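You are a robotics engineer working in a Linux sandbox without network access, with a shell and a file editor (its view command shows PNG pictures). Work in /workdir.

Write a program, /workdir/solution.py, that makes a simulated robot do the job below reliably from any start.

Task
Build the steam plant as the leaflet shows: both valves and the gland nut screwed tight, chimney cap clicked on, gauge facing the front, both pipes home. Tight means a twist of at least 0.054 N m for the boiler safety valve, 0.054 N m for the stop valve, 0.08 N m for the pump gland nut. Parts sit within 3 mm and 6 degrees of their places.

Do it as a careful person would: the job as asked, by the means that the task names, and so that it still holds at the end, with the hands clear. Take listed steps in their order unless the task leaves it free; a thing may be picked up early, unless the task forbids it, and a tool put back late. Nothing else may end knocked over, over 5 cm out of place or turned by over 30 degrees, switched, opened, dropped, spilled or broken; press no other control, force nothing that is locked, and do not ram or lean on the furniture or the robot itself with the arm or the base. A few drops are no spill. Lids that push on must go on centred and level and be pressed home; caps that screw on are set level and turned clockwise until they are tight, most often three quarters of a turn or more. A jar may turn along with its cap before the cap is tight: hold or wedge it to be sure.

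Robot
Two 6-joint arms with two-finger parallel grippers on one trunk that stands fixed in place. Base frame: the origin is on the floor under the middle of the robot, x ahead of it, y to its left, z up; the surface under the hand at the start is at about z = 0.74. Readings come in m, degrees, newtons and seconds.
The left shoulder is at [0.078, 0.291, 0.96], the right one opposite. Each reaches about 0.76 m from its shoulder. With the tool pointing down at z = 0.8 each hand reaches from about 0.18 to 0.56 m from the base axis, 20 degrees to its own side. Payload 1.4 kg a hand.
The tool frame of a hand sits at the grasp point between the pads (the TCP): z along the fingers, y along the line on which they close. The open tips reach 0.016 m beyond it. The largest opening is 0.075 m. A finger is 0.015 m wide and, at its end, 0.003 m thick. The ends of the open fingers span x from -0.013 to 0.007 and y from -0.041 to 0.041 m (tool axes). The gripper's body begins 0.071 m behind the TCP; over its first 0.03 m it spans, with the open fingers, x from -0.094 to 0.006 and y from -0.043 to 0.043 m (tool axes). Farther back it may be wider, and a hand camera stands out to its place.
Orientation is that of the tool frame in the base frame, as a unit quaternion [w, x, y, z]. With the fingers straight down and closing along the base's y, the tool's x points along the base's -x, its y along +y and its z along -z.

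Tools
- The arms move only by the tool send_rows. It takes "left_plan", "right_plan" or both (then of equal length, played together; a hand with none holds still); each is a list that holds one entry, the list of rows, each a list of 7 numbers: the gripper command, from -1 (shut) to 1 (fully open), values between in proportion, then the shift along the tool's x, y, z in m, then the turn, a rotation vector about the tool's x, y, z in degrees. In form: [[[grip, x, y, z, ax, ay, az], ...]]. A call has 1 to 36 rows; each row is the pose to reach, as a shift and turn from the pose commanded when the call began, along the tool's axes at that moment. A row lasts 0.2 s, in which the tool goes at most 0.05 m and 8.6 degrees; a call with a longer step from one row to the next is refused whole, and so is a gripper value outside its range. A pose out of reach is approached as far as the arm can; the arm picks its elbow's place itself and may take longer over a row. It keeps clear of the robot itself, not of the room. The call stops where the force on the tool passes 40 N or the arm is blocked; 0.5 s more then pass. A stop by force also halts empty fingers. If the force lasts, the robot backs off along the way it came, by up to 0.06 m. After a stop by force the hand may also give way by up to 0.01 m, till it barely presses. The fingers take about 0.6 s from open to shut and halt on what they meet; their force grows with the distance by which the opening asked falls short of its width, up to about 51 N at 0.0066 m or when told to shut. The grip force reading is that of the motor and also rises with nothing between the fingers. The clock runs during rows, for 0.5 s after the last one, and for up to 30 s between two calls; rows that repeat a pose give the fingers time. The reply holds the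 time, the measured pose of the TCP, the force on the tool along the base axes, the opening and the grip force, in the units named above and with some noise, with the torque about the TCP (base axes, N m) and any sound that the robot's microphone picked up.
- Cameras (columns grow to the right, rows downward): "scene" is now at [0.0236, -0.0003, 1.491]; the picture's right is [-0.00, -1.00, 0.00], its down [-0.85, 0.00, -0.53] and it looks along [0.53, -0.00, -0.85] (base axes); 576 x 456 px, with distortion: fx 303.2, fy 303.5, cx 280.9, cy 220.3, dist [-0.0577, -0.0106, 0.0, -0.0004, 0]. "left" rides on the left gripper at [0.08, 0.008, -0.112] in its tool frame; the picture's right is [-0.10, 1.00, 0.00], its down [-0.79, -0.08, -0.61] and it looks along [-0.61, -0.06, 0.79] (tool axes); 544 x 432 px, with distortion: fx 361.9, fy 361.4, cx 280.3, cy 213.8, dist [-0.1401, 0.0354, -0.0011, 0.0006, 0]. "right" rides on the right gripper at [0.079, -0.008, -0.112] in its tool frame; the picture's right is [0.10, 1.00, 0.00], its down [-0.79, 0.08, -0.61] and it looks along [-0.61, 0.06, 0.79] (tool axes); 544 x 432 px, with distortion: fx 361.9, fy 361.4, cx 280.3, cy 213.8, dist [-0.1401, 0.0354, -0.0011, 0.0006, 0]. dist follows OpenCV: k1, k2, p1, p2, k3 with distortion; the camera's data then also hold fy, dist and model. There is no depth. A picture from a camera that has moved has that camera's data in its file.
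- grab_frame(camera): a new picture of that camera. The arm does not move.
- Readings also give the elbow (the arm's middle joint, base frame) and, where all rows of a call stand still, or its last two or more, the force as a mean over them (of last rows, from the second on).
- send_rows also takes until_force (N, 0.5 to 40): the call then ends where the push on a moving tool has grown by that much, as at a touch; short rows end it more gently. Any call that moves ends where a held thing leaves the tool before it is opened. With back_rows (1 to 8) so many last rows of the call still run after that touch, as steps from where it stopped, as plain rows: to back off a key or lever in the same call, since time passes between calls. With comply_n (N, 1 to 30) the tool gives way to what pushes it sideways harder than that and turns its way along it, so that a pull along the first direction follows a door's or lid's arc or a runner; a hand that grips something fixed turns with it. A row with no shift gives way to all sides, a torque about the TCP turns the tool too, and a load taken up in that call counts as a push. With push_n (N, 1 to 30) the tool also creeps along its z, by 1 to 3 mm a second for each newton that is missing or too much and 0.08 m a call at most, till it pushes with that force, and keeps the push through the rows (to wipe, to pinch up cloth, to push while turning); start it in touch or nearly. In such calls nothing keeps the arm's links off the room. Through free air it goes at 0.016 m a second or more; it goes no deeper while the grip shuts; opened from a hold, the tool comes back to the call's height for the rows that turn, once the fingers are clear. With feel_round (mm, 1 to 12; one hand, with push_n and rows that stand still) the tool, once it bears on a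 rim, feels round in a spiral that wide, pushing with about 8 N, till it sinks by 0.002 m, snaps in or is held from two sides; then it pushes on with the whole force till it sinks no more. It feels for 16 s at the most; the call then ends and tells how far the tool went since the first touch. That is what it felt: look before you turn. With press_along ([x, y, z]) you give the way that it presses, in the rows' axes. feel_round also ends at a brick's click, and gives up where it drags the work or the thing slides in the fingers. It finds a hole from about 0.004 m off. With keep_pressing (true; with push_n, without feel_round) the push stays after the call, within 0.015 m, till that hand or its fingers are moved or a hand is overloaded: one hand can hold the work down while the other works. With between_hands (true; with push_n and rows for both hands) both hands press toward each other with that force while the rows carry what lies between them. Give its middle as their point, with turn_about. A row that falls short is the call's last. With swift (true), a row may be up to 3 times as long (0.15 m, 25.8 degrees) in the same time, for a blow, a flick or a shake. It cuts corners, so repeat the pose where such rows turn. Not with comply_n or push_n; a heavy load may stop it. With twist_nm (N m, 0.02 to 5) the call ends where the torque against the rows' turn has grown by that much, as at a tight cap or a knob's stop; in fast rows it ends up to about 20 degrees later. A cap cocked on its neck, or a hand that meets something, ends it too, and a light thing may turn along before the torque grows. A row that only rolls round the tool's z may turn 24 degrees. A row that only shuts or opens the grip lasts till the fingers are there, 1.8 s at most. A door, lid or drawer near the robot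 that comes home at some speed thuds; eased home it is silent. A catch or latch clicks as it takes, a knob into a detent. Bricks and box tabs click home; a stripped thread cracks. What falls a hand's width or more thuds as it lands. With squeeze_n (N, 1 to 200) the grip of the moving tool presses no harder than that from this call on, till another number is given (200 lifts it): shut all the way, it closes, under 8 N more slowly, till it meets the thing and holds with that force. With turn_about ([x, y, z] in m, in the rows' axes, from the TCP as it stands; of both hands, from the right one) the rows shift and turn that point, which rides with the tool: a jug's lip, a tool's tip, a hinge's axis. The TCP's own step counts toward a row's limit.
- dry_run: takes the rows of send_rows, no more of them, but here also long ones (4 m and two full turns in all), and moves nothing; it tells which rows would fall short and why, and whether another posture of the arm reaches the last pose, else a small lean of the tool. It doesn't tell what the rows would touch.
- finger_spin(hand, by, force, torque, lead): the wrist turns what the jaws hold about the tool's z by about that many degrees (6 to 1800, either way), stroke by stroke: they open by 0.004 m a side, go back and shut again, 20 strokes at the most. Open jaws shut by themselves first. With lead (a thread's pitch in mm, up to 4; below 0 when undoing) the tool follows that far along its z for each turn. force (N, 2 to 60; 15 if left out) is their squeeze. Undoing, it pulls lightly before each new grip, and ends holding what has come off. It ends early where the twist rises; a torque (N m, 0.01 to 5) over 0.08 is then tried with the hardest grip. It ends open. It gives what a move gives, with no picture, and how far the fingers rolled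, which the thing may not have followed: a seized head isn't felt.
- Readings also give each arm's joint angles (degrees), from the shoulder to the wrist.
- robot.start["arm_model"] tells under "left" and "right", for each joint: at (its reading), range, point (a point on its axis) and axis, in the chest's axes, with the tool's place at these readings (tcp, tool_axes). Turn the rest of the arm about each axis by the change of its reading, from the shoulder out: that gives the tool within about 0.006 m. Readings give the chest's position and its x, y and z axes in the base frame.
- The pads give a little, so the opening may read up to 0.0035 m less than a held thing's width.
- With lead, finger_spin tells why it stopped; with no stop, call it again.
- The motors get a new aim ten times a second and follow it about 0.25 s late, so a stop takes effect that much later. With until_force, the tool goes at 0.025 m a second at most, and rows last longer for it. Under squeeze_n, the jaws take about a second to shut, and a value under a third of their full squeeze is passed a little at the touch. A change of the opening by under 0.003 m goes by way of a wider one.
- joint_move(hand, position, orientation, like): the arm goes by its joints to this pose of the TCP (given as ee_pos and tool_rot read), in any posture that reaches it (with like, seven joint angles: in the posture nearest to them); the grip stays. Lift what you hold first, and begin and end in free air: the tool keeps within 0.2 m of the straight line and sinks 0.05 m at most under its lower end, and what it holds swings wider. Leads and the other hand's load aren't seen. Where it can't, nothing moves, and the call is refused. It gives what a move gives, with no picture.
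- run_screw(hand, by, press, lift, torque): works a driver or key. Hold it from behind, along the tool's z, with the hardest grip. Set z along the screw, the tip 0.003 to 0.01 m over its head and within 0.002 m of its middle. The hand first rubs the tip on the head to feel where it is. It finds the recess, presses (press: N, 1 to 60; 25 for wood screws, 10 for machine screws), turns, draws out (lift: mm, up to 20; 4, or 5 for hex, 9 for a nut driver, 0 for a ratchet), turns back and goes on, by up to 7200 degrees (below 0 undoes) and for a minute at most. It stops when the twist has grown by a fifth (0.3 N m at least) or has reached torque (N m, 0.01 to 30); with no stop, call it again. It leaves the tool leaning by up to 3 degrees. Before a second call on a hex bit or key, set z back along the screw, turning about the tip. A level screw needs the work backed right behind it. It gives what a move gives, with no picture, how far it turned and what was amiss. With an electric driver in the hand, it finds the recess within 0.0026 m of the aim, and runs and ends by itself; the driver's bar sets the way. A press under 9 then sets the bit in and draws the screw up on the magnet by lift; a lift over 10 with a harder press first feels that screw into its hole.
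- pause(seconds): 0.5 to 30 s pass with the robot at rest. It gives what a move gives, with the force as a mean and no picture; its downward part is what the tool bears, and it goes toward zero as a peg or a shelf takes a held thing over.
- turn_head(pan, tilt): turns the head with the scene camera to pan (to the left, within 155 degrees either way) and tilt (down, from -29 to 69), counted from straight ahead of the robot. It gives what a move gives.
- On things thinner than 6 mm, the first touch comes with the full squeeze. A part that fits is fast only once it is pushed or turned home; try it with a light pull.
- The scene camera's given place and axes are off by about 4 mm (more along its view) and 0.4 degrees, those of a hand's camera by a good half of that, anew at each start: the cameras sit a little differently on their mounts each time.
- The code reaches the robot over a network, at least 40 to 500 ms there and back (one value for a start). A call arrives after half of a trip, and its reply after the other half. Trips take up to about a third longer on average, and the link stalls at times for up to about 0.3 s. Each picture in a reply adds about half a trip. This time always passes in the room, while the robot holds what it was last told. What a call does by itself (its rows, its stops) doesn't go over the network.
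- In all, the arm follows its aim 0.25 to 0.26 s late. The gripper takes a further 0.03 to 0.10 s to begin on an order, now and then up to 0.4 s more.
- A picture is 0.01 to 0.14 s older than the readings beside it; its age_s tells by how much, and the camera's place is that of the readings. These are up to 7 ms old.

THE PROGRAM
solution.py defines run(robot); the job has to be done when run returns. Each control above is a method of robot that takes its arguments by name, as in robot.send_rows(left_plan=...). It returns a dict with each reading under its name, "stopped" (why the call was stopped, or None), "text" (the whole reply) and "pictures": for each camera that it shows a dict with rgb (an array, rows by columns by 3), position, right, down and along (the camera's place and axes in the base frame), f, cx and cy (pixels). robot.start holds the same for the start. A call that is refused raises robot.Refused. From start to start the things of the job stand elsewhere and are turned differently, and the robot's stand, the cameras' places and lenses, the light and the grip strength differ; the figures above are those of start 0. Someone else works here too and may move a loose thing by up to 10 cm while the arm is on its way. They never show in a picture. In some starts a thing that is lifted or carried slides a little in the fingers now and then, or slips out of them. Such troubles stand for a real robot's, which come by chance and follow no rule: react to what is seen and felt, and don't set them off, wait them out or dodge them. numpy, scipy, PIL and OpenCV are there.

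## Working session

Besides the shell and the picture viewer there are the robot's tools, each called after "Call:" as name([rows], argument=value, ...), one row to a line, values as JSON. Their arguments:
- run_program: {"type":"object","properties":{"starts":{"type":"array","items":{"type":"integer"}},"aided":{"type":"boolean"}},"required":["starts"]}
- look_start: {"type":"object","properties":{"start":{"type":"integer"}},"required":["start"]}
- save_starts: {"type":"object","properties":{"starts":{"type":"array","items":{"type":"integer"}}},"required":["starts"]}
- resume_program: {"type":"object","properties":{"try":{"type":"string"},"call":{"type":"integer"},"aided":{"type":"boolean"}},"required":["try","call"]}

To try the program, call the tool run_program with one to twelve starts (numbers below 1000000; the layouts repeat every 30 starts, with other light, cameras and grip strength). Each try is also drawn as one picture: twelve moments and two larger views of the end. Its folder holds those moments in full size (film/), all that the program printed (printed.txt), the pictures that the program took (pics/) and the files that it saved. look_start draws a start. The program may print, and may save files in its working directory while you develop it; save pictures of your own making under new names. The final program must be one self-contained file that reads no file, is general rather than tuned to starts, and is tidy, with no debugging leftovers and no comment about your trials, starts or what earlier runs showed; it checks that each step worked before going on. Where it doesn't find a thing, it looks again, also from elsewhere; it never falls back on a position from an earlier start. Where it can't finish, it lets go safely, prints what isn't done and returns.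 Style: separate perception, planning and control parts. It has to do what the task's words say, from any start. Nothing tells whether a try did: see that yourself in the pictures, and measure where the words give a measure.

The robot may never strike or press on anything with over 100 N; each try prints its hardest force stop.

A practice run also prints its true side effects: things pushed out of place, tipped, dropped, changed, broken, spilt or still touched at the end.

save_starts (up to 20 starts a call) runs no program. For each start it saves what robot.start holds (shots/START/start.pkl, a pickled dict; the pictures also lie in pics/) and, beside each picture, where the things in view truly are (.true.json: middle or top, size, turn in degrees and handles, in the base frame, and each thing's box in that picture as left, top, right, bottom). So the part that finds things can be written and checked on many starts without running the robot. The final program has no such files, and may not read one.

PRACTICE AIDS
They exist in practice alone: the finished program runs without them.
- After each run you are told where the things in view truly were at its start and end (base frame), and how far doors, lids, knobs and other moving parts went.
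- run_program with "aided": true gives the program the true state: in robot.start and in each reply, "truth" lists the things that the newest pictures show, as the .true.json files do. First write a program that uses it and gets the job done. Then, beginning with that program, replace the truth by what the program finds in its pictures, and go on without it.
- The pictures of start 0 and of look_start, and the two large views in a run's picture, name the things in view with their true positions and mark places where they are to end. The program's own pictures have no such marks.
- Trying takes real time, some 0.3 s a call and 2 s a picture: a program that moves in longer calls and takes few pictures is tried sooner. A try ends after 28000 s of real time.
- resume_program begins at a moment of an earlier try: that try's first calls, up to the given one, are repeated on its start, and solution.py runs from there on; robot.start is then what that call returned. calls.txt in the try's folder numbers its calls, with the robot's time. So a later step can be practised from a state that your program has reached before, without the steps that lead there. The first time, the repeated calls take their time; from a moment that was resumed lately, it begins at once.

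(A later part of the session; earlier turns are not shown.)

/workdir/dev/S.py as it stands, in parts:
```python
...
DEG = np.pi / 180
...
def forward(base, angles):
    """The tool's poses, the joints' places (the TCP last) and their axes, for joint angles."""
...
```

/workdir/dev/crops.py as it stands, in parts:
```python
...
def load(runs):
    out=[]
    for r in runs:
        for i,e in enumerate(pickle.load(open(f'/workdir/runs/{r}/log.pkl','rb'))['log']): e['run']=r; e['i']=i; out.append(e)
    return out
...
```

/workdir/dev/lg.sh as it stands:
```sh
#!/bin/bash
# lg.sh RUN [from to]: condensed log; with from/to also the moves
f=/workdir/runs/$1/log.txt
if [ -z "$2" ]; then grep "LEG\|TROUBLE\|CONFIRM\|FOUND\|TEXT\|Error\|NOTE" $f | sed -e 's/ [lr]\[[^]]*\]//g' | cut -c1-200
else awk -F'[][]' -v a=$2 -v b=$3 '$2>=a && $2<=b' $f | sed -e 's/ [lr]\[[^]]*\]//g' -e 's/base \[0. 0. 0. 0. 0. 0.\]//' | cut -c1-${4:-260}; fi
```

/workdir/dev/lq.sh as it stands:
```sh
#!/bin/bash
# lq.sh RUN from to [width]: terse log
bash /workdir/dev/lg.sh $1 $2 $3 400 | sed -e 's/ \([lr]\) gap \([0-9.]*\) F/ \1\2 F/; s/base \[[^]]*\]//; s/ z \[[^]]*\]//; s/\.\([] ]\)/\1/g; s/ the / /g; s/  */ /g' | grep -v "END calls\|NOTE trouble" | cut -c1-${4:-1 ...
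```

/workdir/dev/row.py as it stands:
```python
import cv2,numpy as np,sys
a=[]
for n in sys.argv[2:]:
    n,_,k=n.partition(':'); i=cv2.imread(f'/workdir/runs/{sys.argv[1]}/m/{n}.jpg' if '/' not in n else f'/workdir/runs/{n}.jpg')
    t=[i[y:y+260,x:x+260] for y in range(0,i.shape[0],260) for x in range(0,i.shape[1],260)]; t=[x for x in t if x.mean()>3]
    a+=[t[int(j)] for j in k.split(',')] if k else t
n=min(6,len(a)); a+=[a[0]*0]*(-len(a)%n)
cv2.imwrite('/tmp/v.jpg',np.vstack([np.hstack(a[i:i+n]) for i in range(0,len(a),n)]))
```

View /workdir/runs/028_start8/film.png

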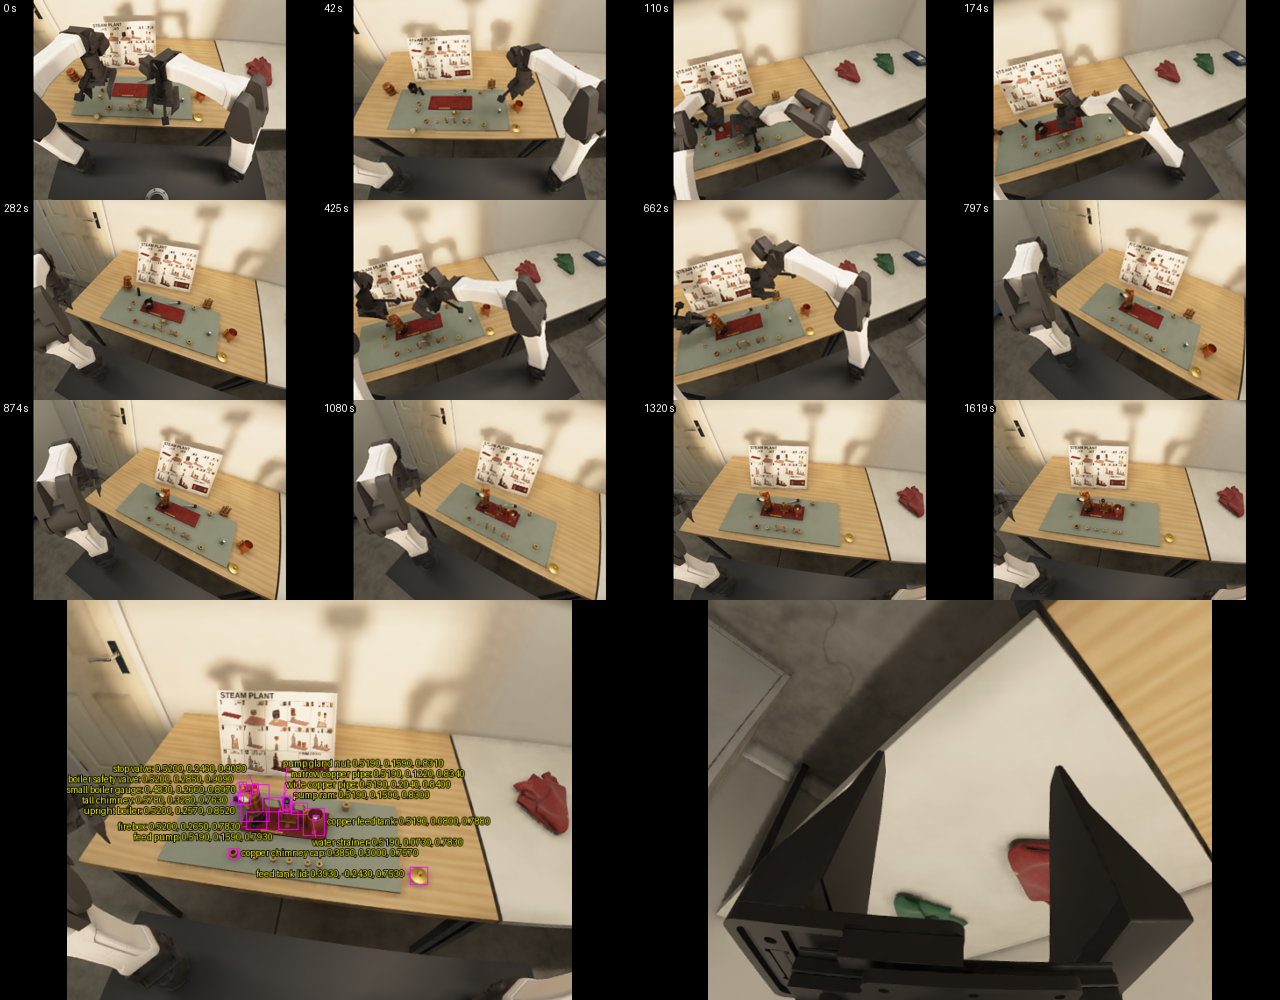

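```bash
cd /workdir && bash dev/lq.sh 028_start22 272 290 190; echo; bash dev/lq.sh 028_start22 392 416 190; echo;  bash dev/lq.sh 028_start22 416 846 190 | grep "LEG\|TROUBLE\|FOUND\|CONFIRM" | cut -c1-150
```

```text
[272] 2 l27.8 F[-1 1 0] tcp-part[-1.2 0.7 0] 
[273] 2 l27.8 F[-1 -0 0] tcp-part[-0.1 -1.9 -0.4] 
[274] 2 l27.8 F[-1 1 -0] tcp-part[-1.1 0.3 -0.7] 
[275] 2 l27.8 F[-1 -0 0] tcp-part[0.1 -0.3 -0.5] 
[276] 1 l14.8 F[0 -0 0] tcp-part[0.6 -0.2 -0.4] 
[277] 3 l14.8 F[-0 -0 -0] off[0.9 125.1 -129.7] rot[-0.2 -0.5 -23] 
[278] 6 r74.9 F[1 -1 -0] 
[279] 15 l14.8 F[-4 1 -1] off[-1.2 1.2 18.7] rot[0.1 0.3 -0.1] 
[281] measure stop valve q 0.68 in hand [1.1 0.2 -0.7] [0.2 -1.2 -0] [0.63, 0.83] l14.8 F[-4 1 -1] off[-4.4 3.4 16.2] rot[-0 -0.7 -0.1] TRUE [0.564, 0.149, 0.923] yaw -67.0 tilt 2
[281] TROUBLE left arm does not reach TRUE [0.564, 0.149, 0.923] yaw -67.0 tilt 2 
[282] 2 l14.8 F[4 -0 0] off[-4.2 2.7 21.6] rot[-0.1 -0.8 -0.1] 
[282] === LEG stop valve left [0.46 0.37 0.75] pick 19@-1 put 19@15 width 16 
[283] 18 r74.9 F[2 -2 2] 
[284] 16 l14.6 F[-1 1 0] off[3.1 0.1 16.1] rot[0.2 -0.1 -0] 
[285] 31 r74.9 F[1 1 1] 
[287] measure stop valve q 0.83 in hand [-0.3 -0.2 0.6] [-0.2 -0.1 0.2] base l14.6 F[-1 0 0] off[3.2 0.1 16.7] rot[0.4 -0.1 -0] TRUE [0.468, 0.37, 0.78] yaw -50.0 tilt 2
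[288] 15 l14.6 F[0 -0 2] off[-2 0.2 0.5] rot[-0.2 0.5 0.2] 
[289] 2 l14.6 F[1 -1 0] off[-1.9 0.1 0.9] rot[-0.1 0.5 0.2] 
[290] 1 l27.6 F[1 0 0] tcp-part[-0.7 0.1 0.3] 

[392] 2 l14.8 F[2 -1 -1] off[2 -0.3 0.5] rot[0.2 -0.4 -16.6] 
[394] measure stop valve q 0.73 in hand [2.6 0.6 -1.1] [0.7 -0.7 -1.2] [0.63, 0.85] l14.8 F[2 -1 -1] off[-0.2 -0.5 0.3] rot[-1 -0.1 -15.9] TRUE [0.569, 0.145, 0.908] yaw -104.0 tilt 0
[395] 2 l14.8 F[2 1 -0] off[-0.5 -0.7 0] rot[-1 -0 -16.6] 
[396] 1 l27.8 F[0 0 -0] tcp-part[0.9 -2.3 1] 
[397] 3 l27.8 F[-5 0 -2] tcp-part[-10.8 9.1 28.1] 
[398] 3 l27.8 F[4 -1 0] tcp-part[-33.6 30.4 82] 
[400] CONFIRM stop valve True q 0.80 base q [0.64, 0.84] [0.6 -0.4 0.2 0.1 -1 -0] TRUE [0.569, 0.145, 0.908] yaw -104.0 tilt 0
[400] === LEG gauge left final pick 21@73 put 20@-1 width 31 
[401] 17 r74.9 F[1 0 -1] 
[402] 18 l42.9 F[0 0 0] tcp-part[-8.1 -20.6 87.1] 
[403] sight gauge q 0.97 moved [0.3 -0.6 0]
[404] 3 l42.9 F[-2 1 1] tcp-part[-4.5 -10.9 28.8] 
[405] sight gauge q 0.98 moved [-0.1 0.2 0.1]
[406] 2 l42.9 F[-1 -0 1] tcp-part[-3.8 -6.8 18.6] 
[407] 2 l42.9 F[0 -1 -0] tcp-part[-2.7 -2.7 6.2] 
[408] 2 l42.9 F[-1 -0 0] tcp-part[-2 0.6 -0] 
[409] 2 l42.9 F[-1 -0 0] tcp-part[-0.5 -0.1 -0.8] 
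[410] 1 l30.4 F[2 -1 1] tcp-part[0.1 0.1 -0.8] 
[411] 3 l0.0 F[-3 1 -1] off[-86.7 -45.6 -104.8] rot[0.7 -0.7 74.8] 
[411] TROUBLE gauge has left jaws TRUE [0.455, 0.112, 0.762] yaw 44.0 tilt 76 
[412] TEXT ['stopped in row 1 (left hand): held thing left tool; commanded pose is now measured one'] 
[412] NOTE reset send [-0 -0 0 0 0 0] 
[413] TROUBLE in send left arm fell short: stopped in row 1 (left hand): held thing left tool; commanded pose is now measured one 
[413] === LEG gauge left [0.42 0.37 0.75] pick 21@74 put 21@29 width 31 
[414] 24 r74.9 F[-2 -1 2] 
[414] TROUBLE gauge has left jaws TRUE [0.454, 0.111, 0.761] yaw 47.0 tilt 71 
[415] 2 l0.0 F[-0 0 0] off[20.3 -251.8 15.9] rot[0 0 45] 
[416] 1 l42.6 F[-1 1 -0] tcp-part[-0.1 -0.3 -0] 

[464] FOUND gauge [447.5 107.38 762.71] q 0.89 TRUE [0.454, 0.111, 0.761] yaw 47.0 tilt 71 
[464] === LEG gauge left final pick 23@-114 put 60@-91 width 14 
[522] TROUBLE gauge does not go in TRUE [0.531, 0.161, 0.898] yaw -91.0 tilt 13 
[523] === LEG gauge left final pick 61@-92 put 60@-92 width 14 
[575] TROUBLE gauge does not go in TRUE [0.53, 0.161, 0.898] yaw -91.0 tilt 14 
[576] === LEG gauge left [0.43 0.13 0.75] pick 61@-92 put 60@44 width 14 
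[581] TROUBLE gauge has shifted in jaws TRUE [0.436, 0.138, 0.799] yaw 45.0 tilt 12 
[581] === LEG gauge left [0.43 0.13 0.75] pick 59@45 put 45@-106 width 14 
[597] === LEG gauge left final pick 30@-15 put 30@-1 width 31 
[625] CONFIRM gauge True q 0.75 base q [0.76, 0.88] [0.9 0.1 -0 0.6 -1.5 0.5] TRUE [0.532, 0.166, 0.897] yaw -90.0 tilt 0
[625] === LEG chimney left final pick 30@-4 put 30@-17 width 18 
[654] CONFIRM chimney True q 0.89 base q [0.59, 0.82] [-0 -0.4 -0.4 -0.5 0.7 -0] TRUE [0.568, 0.165, 0.927] yaw -107.0 tilt 0
[654] === LEG cap left final pick 30@-12 put 30@-17 width 28 
[682] CONFIRM cap True q 0.73 base q [0.86, 0.95] [0.3 -0.2 -0.4 -1 -1.4 0] TRUE [0.568, 0.166, 0.964] yaw -94.0 tilt 0
[682] === LEG tank right final pick 30@111 put 30@-0 width 64 
[713] CONFIRM tank True q 0.74 base q [0.93, 0.86] [0 -0.4 -0.5 -0.1 -0.2 -0.1] TRUE [0.569, -0.02, 0.788] yaw -90.0 tilt 0
[713] === LEG pump right final pick 40@8 put 40@-0 width 53 
[743] CONFIRM pump True q 0.76 base q [0.82, 0.88] [0.3 0.8 0.1 0.8 0 0.1] TRUE [0.57, 0.059, 0.793] yaw 90.0 tilt 0
[743] === LEG strainer right final pick 30@-2 put 30@60 width 18 
[773] CONFIRM strainer True q 0.65 base q [0.87, 0.67] [-0.3 0 -0.2 0.6 0.9 -0] TRUE [0.569, -0.028, 0.783] yaw 25.0 tilt 0
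[773] === LEG gland nut left final pick 30@-50 put 30@30 width 23 
[839] TROUBLE in send left arm fell short: stopped in row 12 (left hand): held thing left tool; commanded pose is now measured one 
[839] TROUBLE in stroke left arm fell short: stopped in row 12 (left hand): held thing left tool; commanded pose is now measured one 
[839] TROUBLE left arm fell short: stopped in row 12 (left hand): held thing left tool; commanded pose is now measured one TRUE [0.578, 0.067, 0.838] 
[843] === LEG gland nut right final pick 40@35 put 40@45 width 23 
[846] TROUBLE gland nut is not where it was TRUE [0.571, 0.04, 0.837] yaw 73.0 tilt 10 
```

```bash
cd /workdir && bash dev/lq.sh 028_start22 780 846 175 | sed 's/rot\[[^]]*\]//'; python3 dev/row.py 028_start22 839_gland_nut 846_gland_nut
```

```text
[780] 2 l35.1 F[-1 2 0] tcp-part[-3 3.7 4.1] 
[781] 2 l35.1 F[-4 4 1] tcp-part[-0.7 0.8 -1.3] 
[782] 2 l35.1 F[-0 0 1] tcp-part[-0.2 -0.4 -0.3] 
[783] 1 l22.9 F[0 -0 0] tcp-part[-0.1 -0.5 -0.3] 
[784] 3 l22.9 F[1 -1 -1] off[-117.3 -192.9 -63.4]  
[785] 22 r74.9 F[-7 -1 -2] 
[786] 21 l22.9 F[-1 1 -1] off[-1.6 -0.4 22.6]  
[788] measure gland nut q 0.78 in hand [-1.5 -0.4 0.2] [0.2 0.2 0.2] [0.75, 0.73] l22.9 F[-1 1 -1] off[-3.5 2 20.7]  TRUE [0.566, 0.061, 0.851] yaw -159.0 tilt 0
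[789] 2 l22.9 F[3 -2 -1] off[1.7 0 13.8]  
[790] 2 l22.9 F[-2 2 -1] off[-1.9 -0.5 7]  
[791] 2 l22.9 F[-4 2 -1] off[2.4 0.6 13.3]  
[792] 2 l22.9 F[1 -0 0] off[2 -1.3 11.8]  
[793] 3 l22.9 F[-2 1 -1] off[-1 0.2 1.8]  
[794] 20 l22.9 F[0 -1 3] off[-0.5 0.2 0.8]  
[796] measure gland nut q 0.82 in hand [-0 0 -0.1] [-0 0.3 0] [0.69, 0.65] l22.9 F[0 -1 3] off[-0.2 -0.3 3.1]  TRUE [0.57, 0.059, 0.834] yaw -159.0 tilt 0
[797] 1 l23.4 F[3 -2 3] off[-0.2 0.6 3.1]  
[798] 11 l23.4 F[-0 1 0] off[-1.8 2.2 2.9]  
[798] stroke 80 gap 3.00 torque [-0.02 -0.04 0.07] lag [-0.09 0.6 0.49 -0.04 -0.42 -0.58] 
[799] 2 l23.4 F[1 -0 1] off[-1.8 1.9 3.4]  
[800] 1 l35.4 F[0 -0 0] off[-1.9 2 3.3]  
[801] 13 l35.4 F[-5 2 0] off[11.1 -6.6 17.6]  
[802] 2 l35.4 F[-6 3 0] off[-1.6 2.5 -4.7]  
[803] 2 l35.4 F[-4 2 -2] off[-2.1 0.5 2.2]  
[804] 2 l35.4 F[1 -0 0] off[0 1.4 2]  
[805] 1 l23.4 F[-0 -0 -0] off[3.6 -1.8 6.6]  
[806] 12 l23.4 F[-4 2 -0] off[3.1 -1.5 7.2]  
[806] stroke 88 gap 2.78 torque [0.03 -0.1 0.06] lag [0.13 0.46 -0.05 0.67 -0.31 -0.01] 
[807] 2 l23.4 F[3 -2 1] off[3.4 -2.2 7.9]  
[808] 1 l35.4 F[2 -1 0] off[1.6 -1.9 6.4]  
[809] 13 l35.6 F[-4 2 0] off[1.5 -1.4 4]  
[810] 2 l35.4 F[1 -2 1] off[-9 7 -9.5]  
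[811] 2 l35.4 F[-3 0 -0] off[-2 2.4 4.2]  
[812] 2 l35.4 F[4 -2 -0] off[-4.8 4.2 -9.3]  
[813] 1 l23.9 F[0 -0 -0] off[-4.8 1.8 -8.2]  
[814] 12 l23.4 F[0 -1 -1] off[1.3 -1.9 3.6]  
[814] stroke 88 gap 2.53 torque [-0.03 -0.1 0.08] lag [0.23 0.4 -0.66 1.18 -0.42 -0.59] 
[815] 2 l23.4 F[1 -1 0] off[1.5 -2.3 3.8]  
[816] 1 l35.4 F[-1 -0 -0] off[1.3 -2.4 3.7]  
[817] 13 l35.4 F[-6 3 4] off[11.8 -5.4 26.4]  
[818] 2 l35.4 F[6 -4 3] off[-0.1 1.2 5.1]  
[819] 2 l35.4 F[5 -5 2] off[0.2 1.4 9]  
[820] 2 l35.4 F[-4 4 -1] off[0.5 1.2 9.1]  
[821] 1 l25.2 F[1 -1 0] off[4.6 -1.7 10.6]  
[822] 12 l23.7 F[-6 2 -1] off[-2.2 -1.6 0.2]  
[822] stroke 88 gap 2.29 torque [0.03 -0.05 0.06] lag [0.4 0.26 -0.86 0.72 -0.56 -0.5] 
[823] 2 l23.7 F[2 -0 0] off[-1.9 -2.1 0.7]  
[824] 1 l35.6 F[2 -1 1] off[-2.7 -2.1 -0.7]  
[825] 13 l35.9 F[-4 3 0] off[11.1 -11 15.1]  
[826] 2 l35.6 F[4 -2 0] off[-4.7 0.7 -6.3]  
[827] 2 l35.6 F[-6 3 -1] off[-9.5 6 4.1]  
[828] 2 l35.9 F[5 -4 1] off[0.2 0 -2.3]  
[829] 1 l23.7 F[1 -2 0] off[-0.8 -1.1 -2.4]  
[830] 12 l23.4 F[2 -1 -2] off[3.7 -4.1 4.4]  
[830] stroke 88 gap 2.04 torque [-0.04 -0.01 0.06] lag [0.26 0.23 -0.28 1.53 -0.18 -0.57] 
[831] 2 l23.4 F[-0 0 -0] off[3.7 -4.2 4.4]  
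[832] 1 l35.6 F[0 -0 1] off[3.3 -5.1 4.6]  
[833] 13 l35.6 F[-6 4 1] off[4.2 -0.7 11.4]  
[834] 2 l35.6 F[6 -4 0] off[-8.3 8 -1.9]  
[835] 2 l35.6 F[1 -0 0] off[-3.2 3.9 4.9]  
[836] 2 l35.6 F[-2 2 0] off[2.3 1.8 11.7]  
[837] 1 l22.4 F[1 -0 0] off[3.3 1.6 8.8]  
[838] TEXT ['stopped in row 12 (left hand): held thing left tool; commanded pose is now measured one'] 
[838] NOTE reset send [0 1 -1 2 -1 -1] 
[839] TROUBLE in send left arm fell short: stopped in row 12 (left hand): held thing left tool; commanded pose is now measured one 
[839] TROUBLE in stroke left arm fell short: stopped in row 12 (left hand): held thing left tool; commanded pose is now measured one 
[839] TROUBLE left arm fell short: stopped in row 12 (left hand): held thing left tool; commanded pose is now measured one TRUE [0.578, 0.067, 0.838] yaw 76.0 tilt 18 
[840] 2 l0.0 F[4 -1 -1] off[6.5 -3.9 9.7]  
[841] 1 l35.1 F[-2 1 0] tcp-part[3.6 -9.8 9.4] 
[842] 3 l35.1 F[4 -2 0] tcp-part[-8.7 3 33.5] 
[843] 3 l35.1 F[-0 0 -2] tcp-part[-20.5 15.7 88.4] 
[843] === LEG gland nut right final pick 40@35 put 40@45 width 23 
[844] 18 l35.1 F[1 1 2] 
[845] 10 r35.1 F[2 0 1] tcp-part[-40.2 -42.1 61.4] 
[846] sight gland nut q 0.20 moved [0.9 -2 -0.5]
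[846] TROUBLE gland nut is not where it was TRUE [0.571, 0.04, 0.837] yaw 73.0 tilt 10 
```

View /tmp/v.jpg

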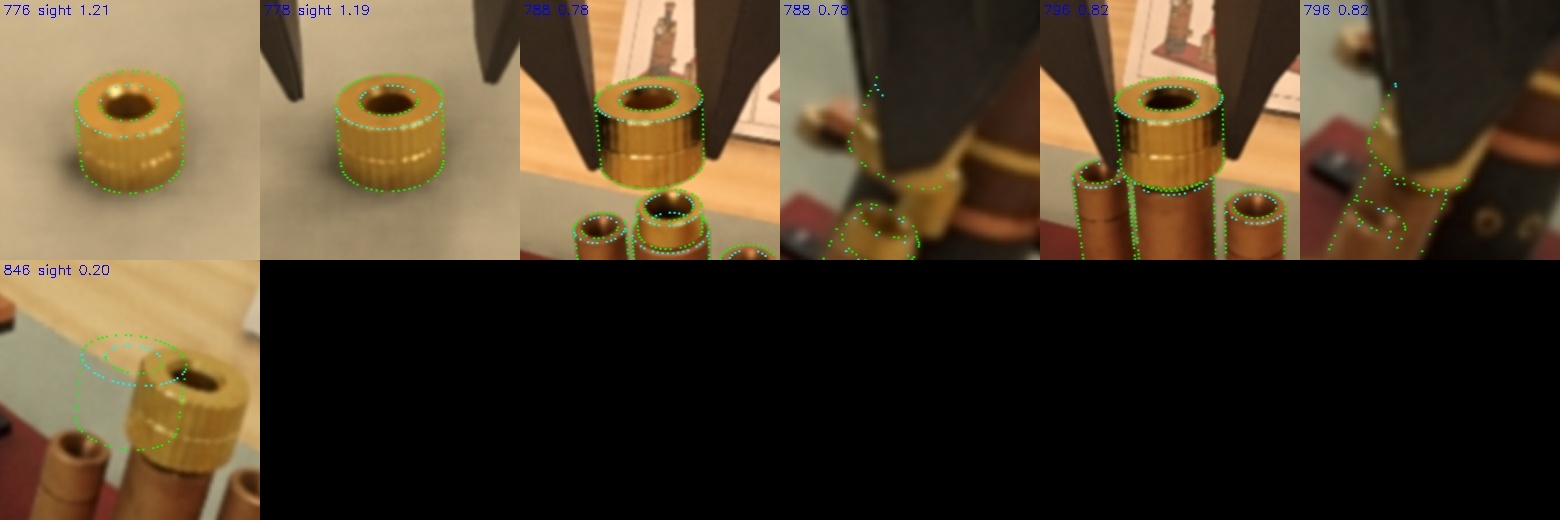

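```bash
cd /workdir && cat > dev/raw.py <<'E'
import pickle,numpy as np,sys
np.set_printoptions(precision=1,suppress=True,linewidth=200)
raw=pickle.load(open(f'/workdir/runs/{sys.argv[1]}/raw.pkl','rb'))
for r in raw:
    n,side,fn,ld,q0,a0,lead,aim,ang,F,T=r
    if int(sys.argv[2])<=n<=int(sys.argv[3]): print(n,side[0],fn[:6],int(ld),'aim',np.degrees(aim),'d',np.degrees(aim-a0)[1:4],'moved',np.degrees(ang-q0)[1:4],'lag',np.degrees(aim-ang)[1:4])
E
python3 dev/raw.py 028_start22 786 836 | sed 's/  */ /g; s/\[ /[/g'
```

```text
786 l follow 1 aim [-30. 59.6 -47.9 -31.7 23.1 54.1] d [1. -20.6 34.2] moved [-0.8 -19.5 33.7] lag [1. -1.6 0.7]
789 l follow 1 aim [-30. 61.3 -49.9 -31.7 23.3 54.3] d [1.7 -2. 0.1] moved [2.3 -2.9 0.5] lag [0.4 -0.7 0.2]
790 l follow 1 aim [-30.1 60.1 -47.8 -33.1 23.4 54.2] d [-1.2 2.2 -1.4] moved [-0.6 2.7 -1.7] lag [-0.1 -1.2 0.4]
791 l settle 1 aim [-30. 60.1 -48.3 -33.1 23.7 54.2] d [-0. -0.5 -0. ] moved [-0.3 -0.6 0. ] lag [0.1 -1.1 0.4]
792 l settle 1 aim [-30.1 60.3 -47.4 -33.5 23.1 54.2] d [0.2 0.9 -0.4] moved [0.2 -0.2 -0. ] lag [0.1 0. 0. ]
793 l bear 1 aim [-30. 60.9 -47. -33.4 23.1 54.2] d [0.7 0.4 0.1] moved [0.7 0.7 -0.3] lag [0.1 -0.3 0.4]
794 l bear 1 aim [-30. 61.6 -46. -33.6 22.8 54.2] d [0.6 1. -0.2] moved [0.4 -0.5 0.3] lag [0.3 1.2 -0.1]
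797 l grip 1 aim [-30. 61.6 -46. -33.6 22.8 54.2] d [0. 0. 0.] moved [-0.3 0.6 -0.4] lag [0.6 0.6 0.3]
798 l bear 1 aim [-22.8 50.6 -25.1 -55.8 -15.6 -26.2] d [-10.9 20.8 -22.1] moved [-11.2 22.1 -22.2] lag [0.9 -0.7 0.4]
799 l relax 1 aim [-22.8 49.7 -24.5 -56.2 -15.1 -25.5] d [-0.9 0.7 -0.4] moved [-0. -0.1 0.1] lag [0. 0.1 -0.1]
800 l grip 1 aim [-22.8 49.7 -24.5 -56.2 -15.1 -25.5] d [0. 0. 0.] moved [-0. 0.1 -0. ] lag [0. 0. -0.1]
801 l follow 1 aim [-30.5 67.2 -58.4 -24.3 25.5 63.2] d [17.4 -33.9 31.9] moved [14.9 -32.1 28.4] lag [2.5 -1.8 3.5]
802 l settle 1 aim [-30.2 67.3 -56.5 -23.6 25.1 63.2] d [0.1 2. 0.8] moved [2.4 -0.4 2.7] lag [0.2 0.6 1.5]
803 l settle 1 aim [-30.4 66.9 -58.4 -22.7 25.4 63.2] d [-0.4 -2. 0.8] moved [0.2 -2. 1.6] lag [-0.4 0.5 0.7]
804 l settle 1 aim [-30.2 66.8 -59.1 -23.5 25.6 63.2] d [-0. -0.6 -0.8] moved [-0.1 0.3 -0.6] lag [-0.3 -0.4 0.5]
805 l grip 1 aim [-30.2 66.8 -59.1 -23.5 25.6 63.2] d [0. 0. 0.] moved [-0.4 -0.1 -0.7] lag [0.1 -0.3 1.3]
806 l bear 1 aim [-22.9 49.7 -24.9 -56.3 -16.3 -25.6] d [-17.2 34.2 -32.8] moved [-17.5 33.9 -32.2] lag [0.5 -0. 0.7]
807 l relax 1 aim [-23.1 49.2 -24.9 -56.9 -16. -25.6] d [-0.5 0. -0.7] moved [-0.1 0. -0.2] lag [0.1 -0. 0.2]
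808 l grip 1 aim [-23.1 49.2 -24.9 -56.9 -16. -25.6] d [0. 0. 0.] moved [-0. 0.3 0. ] lag [0.1 -0.4 0.1]
809 l follow 1 aim [-30.5 67.2 -58.3 -24.4 25.5 63.2] d [17.9 -33.5 32.5] moved [16.1 -31.4 29.9] lag [1.9 -2.5 2.8]
810 l settle 1 aim [-30.3 67.2 -57.2 -23.9 25.7 63.2] d [0. 1.2 0.5] moved [1.7 -0.6 2.6] lag [0.3 -0.7 0.7]
811 l settle 1 aim [-30.6 66.8 -58.7 -24. 26. 63.2] d [-0.4 -1.5 -0.2] moved [-0.2 -2.6 0.6] lag [0. 0.4 -0.2]
812 l settle 1 aim [-30.4 67. -57.8 -24.7 25.5 63.2] d [0.2 0.8 -0.7] moved [0.5 1.9 -1.3] lag [-0.3 -0.7 0.5]
813 l grip 1 aim [-30.4 67. -57.8 -24.7 25.5 63.2] d [0. 0. 0.] moved [-0.5 0.8 -0.6] lag [0.2 -1.4 1.1]
814 l bear 1 aim [-22.8 50.2 -23.5 -58.1 -15.2 -26.3] d [-16.7 34.4 -33.4] moved [-16.9 33.6 -33.5] lag [0.4 -0.7 1.2]
815 l relax 1 aim [-23.1 49.8 -22.8 -59.3 -14.8 -25.7] d [-0.4 0.7 -1.2] moved [0.1 -0.3 0.2] lag [-0.1 0.3 -0.2]
816 l grip 1 aim [-23.1 49.8 -22.8 -59.3 -14.8 -25.7] d [0. 0. 0.] moved [-0. 0.1 -0. ] lag [-0.1 0.2 -0.2]
817 l follow 1 aim [-30.5 67.2 -58.3 -24.5 25.5 63.2] d [17.3 -35.5 34.8] moved [14.2 -32.9 31. ] lag [3. -2.3 3.6]
818 l settle 1 aim [-30.1 67.3 -56.3 -24.2 24.8 63.2] d [0.1 2. 0.3] moved [2.6 -0.9 2.9] lag [0.6 0.6 1. ]
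819 l settle 1 aim [-30.2 66.9 -57.7 -23.8 25.4 63.2] d [-0.3 -1.4 0.4] moved [0. -0.9 0.8] lag [0.2 0.1 0.6]
820 l settle 1 aim [-30.2 66.9 -58.1 -24.4 25.4 63.2] d [-0. -0.4 -0.6] moved [-0.2 0.5 -0.4] lag [0.4 -0.9 0.4]
821 l grip 1 aim [-30.2 66.9 -58.1 -24.4 25.4 63.2] d [0. 0. 0.] moved [-0. -0.1 -1. ] lag [0.5 -0.8 1.4]
822 l bear 1 aim [-22.9 49.9 -24.5 -56.8 -16.4 -25.6] d [-17. 33.6 -32.4] moved [-16.8 33.7 -31.7] lag [0.3 -0.9 0.7]
823 l relax 1 aim [-23.3 49.6 -23.6 -57.6 -15.8 -25.1] d [-0.3 0.9 -0.7] moved [0. -0.1 0.1] lag [-0. 0.1 -0.1]
824 l grip 1 aim [-23.3 49.6 -23.6 -57.6 -15.8 -25.1] d [0. 0. 0.] moved [-0. 0.3 -0.2] lag [-0. -0.2 0.1]
825 l follow 1 aim [-30.5 67.1 -58.2 -24.5 25.5 63.2] d [17.5 -34.5 33. ] moved [16.1 -34.9 29.7] lag [1.4 0.2 3.4]
826 l settle 1 aim [-30.2 67.2 -56.6 -23. 26.1 63.2] d [0. 1.6 1.5] moved [1.8 0.6 3. ] lag [-0.4 1.2 2. ]
827 l settle 1 aim [-30.2 67.1 -58.6 -21.7 26.8 63.2] d [-0.1 -2. 1.3] moved [-0.3 -1.8 3.3] lag [-0.2 1. -0.1]
828 l settle 1 aim [-30.1 67.4 -58. -23.4 26.3 63.2] d [0.3 0.6 -1.6] moved [0.6 0.5 -3.3] lag [-0.5 1.1 1.6]
829 l grip 1 aim [-30.1 67.4 -58. -23.4 26.3 63.2] d [0. 0. 0.] moved [-0.6 1.2 -0.6] lag [0.2 -0.1 2.3]
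830 l bear 1 aim [-23. 49.6 -23. -58.3 -16. -25.3] d [-17.7 35. -34.9] moved [-17.8 35.2 -34.2] lag [0.2 -0.3 1.5]
831 l relax 1 aim [-23.3 49.4 -22.7 -59.8 -15.8 -24.7] d [-0.2 0.3 -1.5] moved [0. -0.1 0.1] lag [-0. 0.1 -0.1]
832 l grip 1 aim [-23.3 49.4 -22.7 -59.8 -15.8 -24.7] d [0. 0. 0.] moved [-0. 0. -0.1] lag [-0. 0.1 -0. ]
833 l follow 1 aim [-30.5 67.1 -58.1 -24.6 25.5 63.2] d [17.7 -35.4 35.2] moved [16.2 -33.9 32.7] lag [1.5 -1.4 2.5]
834 l settle 1 aim [-30.3 67.2 -56.8 -23.7 25.6 63.2] d [0. 1.3 0.9] moved [1.5 -0.3 3. ] lag [0.1 0.2 0.3]
835 l settle 1 aim [-30.5 66.9 -58.6 -24.5 25.8 63.2] d [-0.2 -1.8 -0.8] moved [-0.4 -0.6 -0.7] lag [0.2 -1. 0.2]
836 l settle 1 aim [-30.5 66.9 -58.8 -24.9 26. 63.2] d [-0. -0.2 -0.5] moved [-0.1 -1.1 -0.3] lag [0.3 -0.1 0.1]
```

```bash
cd /workdir && cat > /tmp/a.py <<'E'
import pickle,numpy as np,glob,re
from S import *
np.set_printoptions(precision=1,suppress=True,linewidth=200)
B=np.eye(4); tcp=lambda q: forward(B,q)[0][:3,3]*1e3
F,St=[],[]
for f in sorted(glob.glob('/workdir/runs/02[78]_start*/raw.pkl')):
  raw=pickle.load(open(f,'rb')); prev={}
  for r in raw:
    n,side,fn,ld,q0,a0,lead,aim,ang,Fo,T=r
    if '027_start22' in f and 500<n<530: continue
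    if fn=='follow' and (not ld or abs(lead).max()==0 and prev.get(side)=='grip' and 0): F.append((aim[2]/DEG,np.linalg.norm(tcp(aim)-tcp(ang)),abs(aim-a0).max()/DEG))
    if fn=='settle':
        c=tcp(aim)-tcp(a0); m=tcp(ang)-tcp(q0); St.append((aim[2]/DEG,np.linalg.norm(c),np.linalg.norm(m),np.linalg.norm(m-c),prev.get(side)=='settle',np.linalg.norm(tcp(aim-lead)-tcp(ang))))
    prev[side]=fn
F,St=np.array(F),np.array(St)
for lo,hi in ((-70,-55),(-55,-50),(-50,-45),(-45,-35),(-35,-20),(-20,20),(20,90)):
    k=(F[:,0]>lo)&(F[:,0]<=hi); s=(St[:,0]>lo)&(St[:,0]<=hi)
    print(lo,hi,'follow small',(k&(F[:,2]<12)).sum(),np.percentile(F[k&(F[:,2]<12),1],[50,90,99]),'big',(k&(F[:,2]>12)).sum(),np.percentile(F[k&(F[:,2]>12),1],[50,90,99]),'settle',s.sum(),'cmd',np.percentile(St[s,1],[50,90]),'moved',np.percentile(St[s,2],[50,90,99]),'lag',np.percentile(St[s,5],[50,90,99]))
E
dev/py /tmp/a.py
```

```text
-70 -55 follow small 7 [2.6 3.2 3.6] big 14 [2.7 4.8 7.1] settle 145 cmd [ 5.3 11.3] moved [ 5.7 13.7 26.6] lag [ 2.8  5.7 12.4]
-55 -50 follow small 26 [4.4 5.8 7.2] big 30 [ 3.6  6.  13.8] settle 230 cmd [4.2 7.5] moved [ 4.2  9.8 19. ] lag [ 2.3  4.7 10.7]
-50 -45 follow small 73 [ 4.1  6.7 13.3] big 39 [4.1 7.2 8.6] settle 274 cmd [4.1 8.4] moved [ 3.8  9.5 15.8] lag [ 2.7  7.  11.7]
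-45 -35 follow small 324 [3.6 6.1 8.3] big 127 [3.4 5.9 8.1] settle 287 cmd [3.7 6.1] moved [ 3.1  7.  10.7] lag [ 3.1  6.3 10.4]
-35 -20 follow small 536 [3.7 5.8 9.4] big 204 [ 3.1  5.4 12.5] settle 396 cmd [3.6 6.4] moved [2.8 5.4 9. ] lag [ 2.7  7.6 29.1]
-20 20 follow small 829 [3.2 5.  8.2] big 1729 [2.7 4.6 7.4] settle 432 cmd [3.4 5.7] moved [2.3 4.6 7.9] lag [ 2.7 10.4 21. ]
20 90 follow small 550 [2.4 3.8 9.4] big 599 [2.9 4.6 7.7] settle 194 cmd [3.7 6.1] moved [ 2.5  4.7 10.9] lag [ 2.3  4.7 12.3]
```

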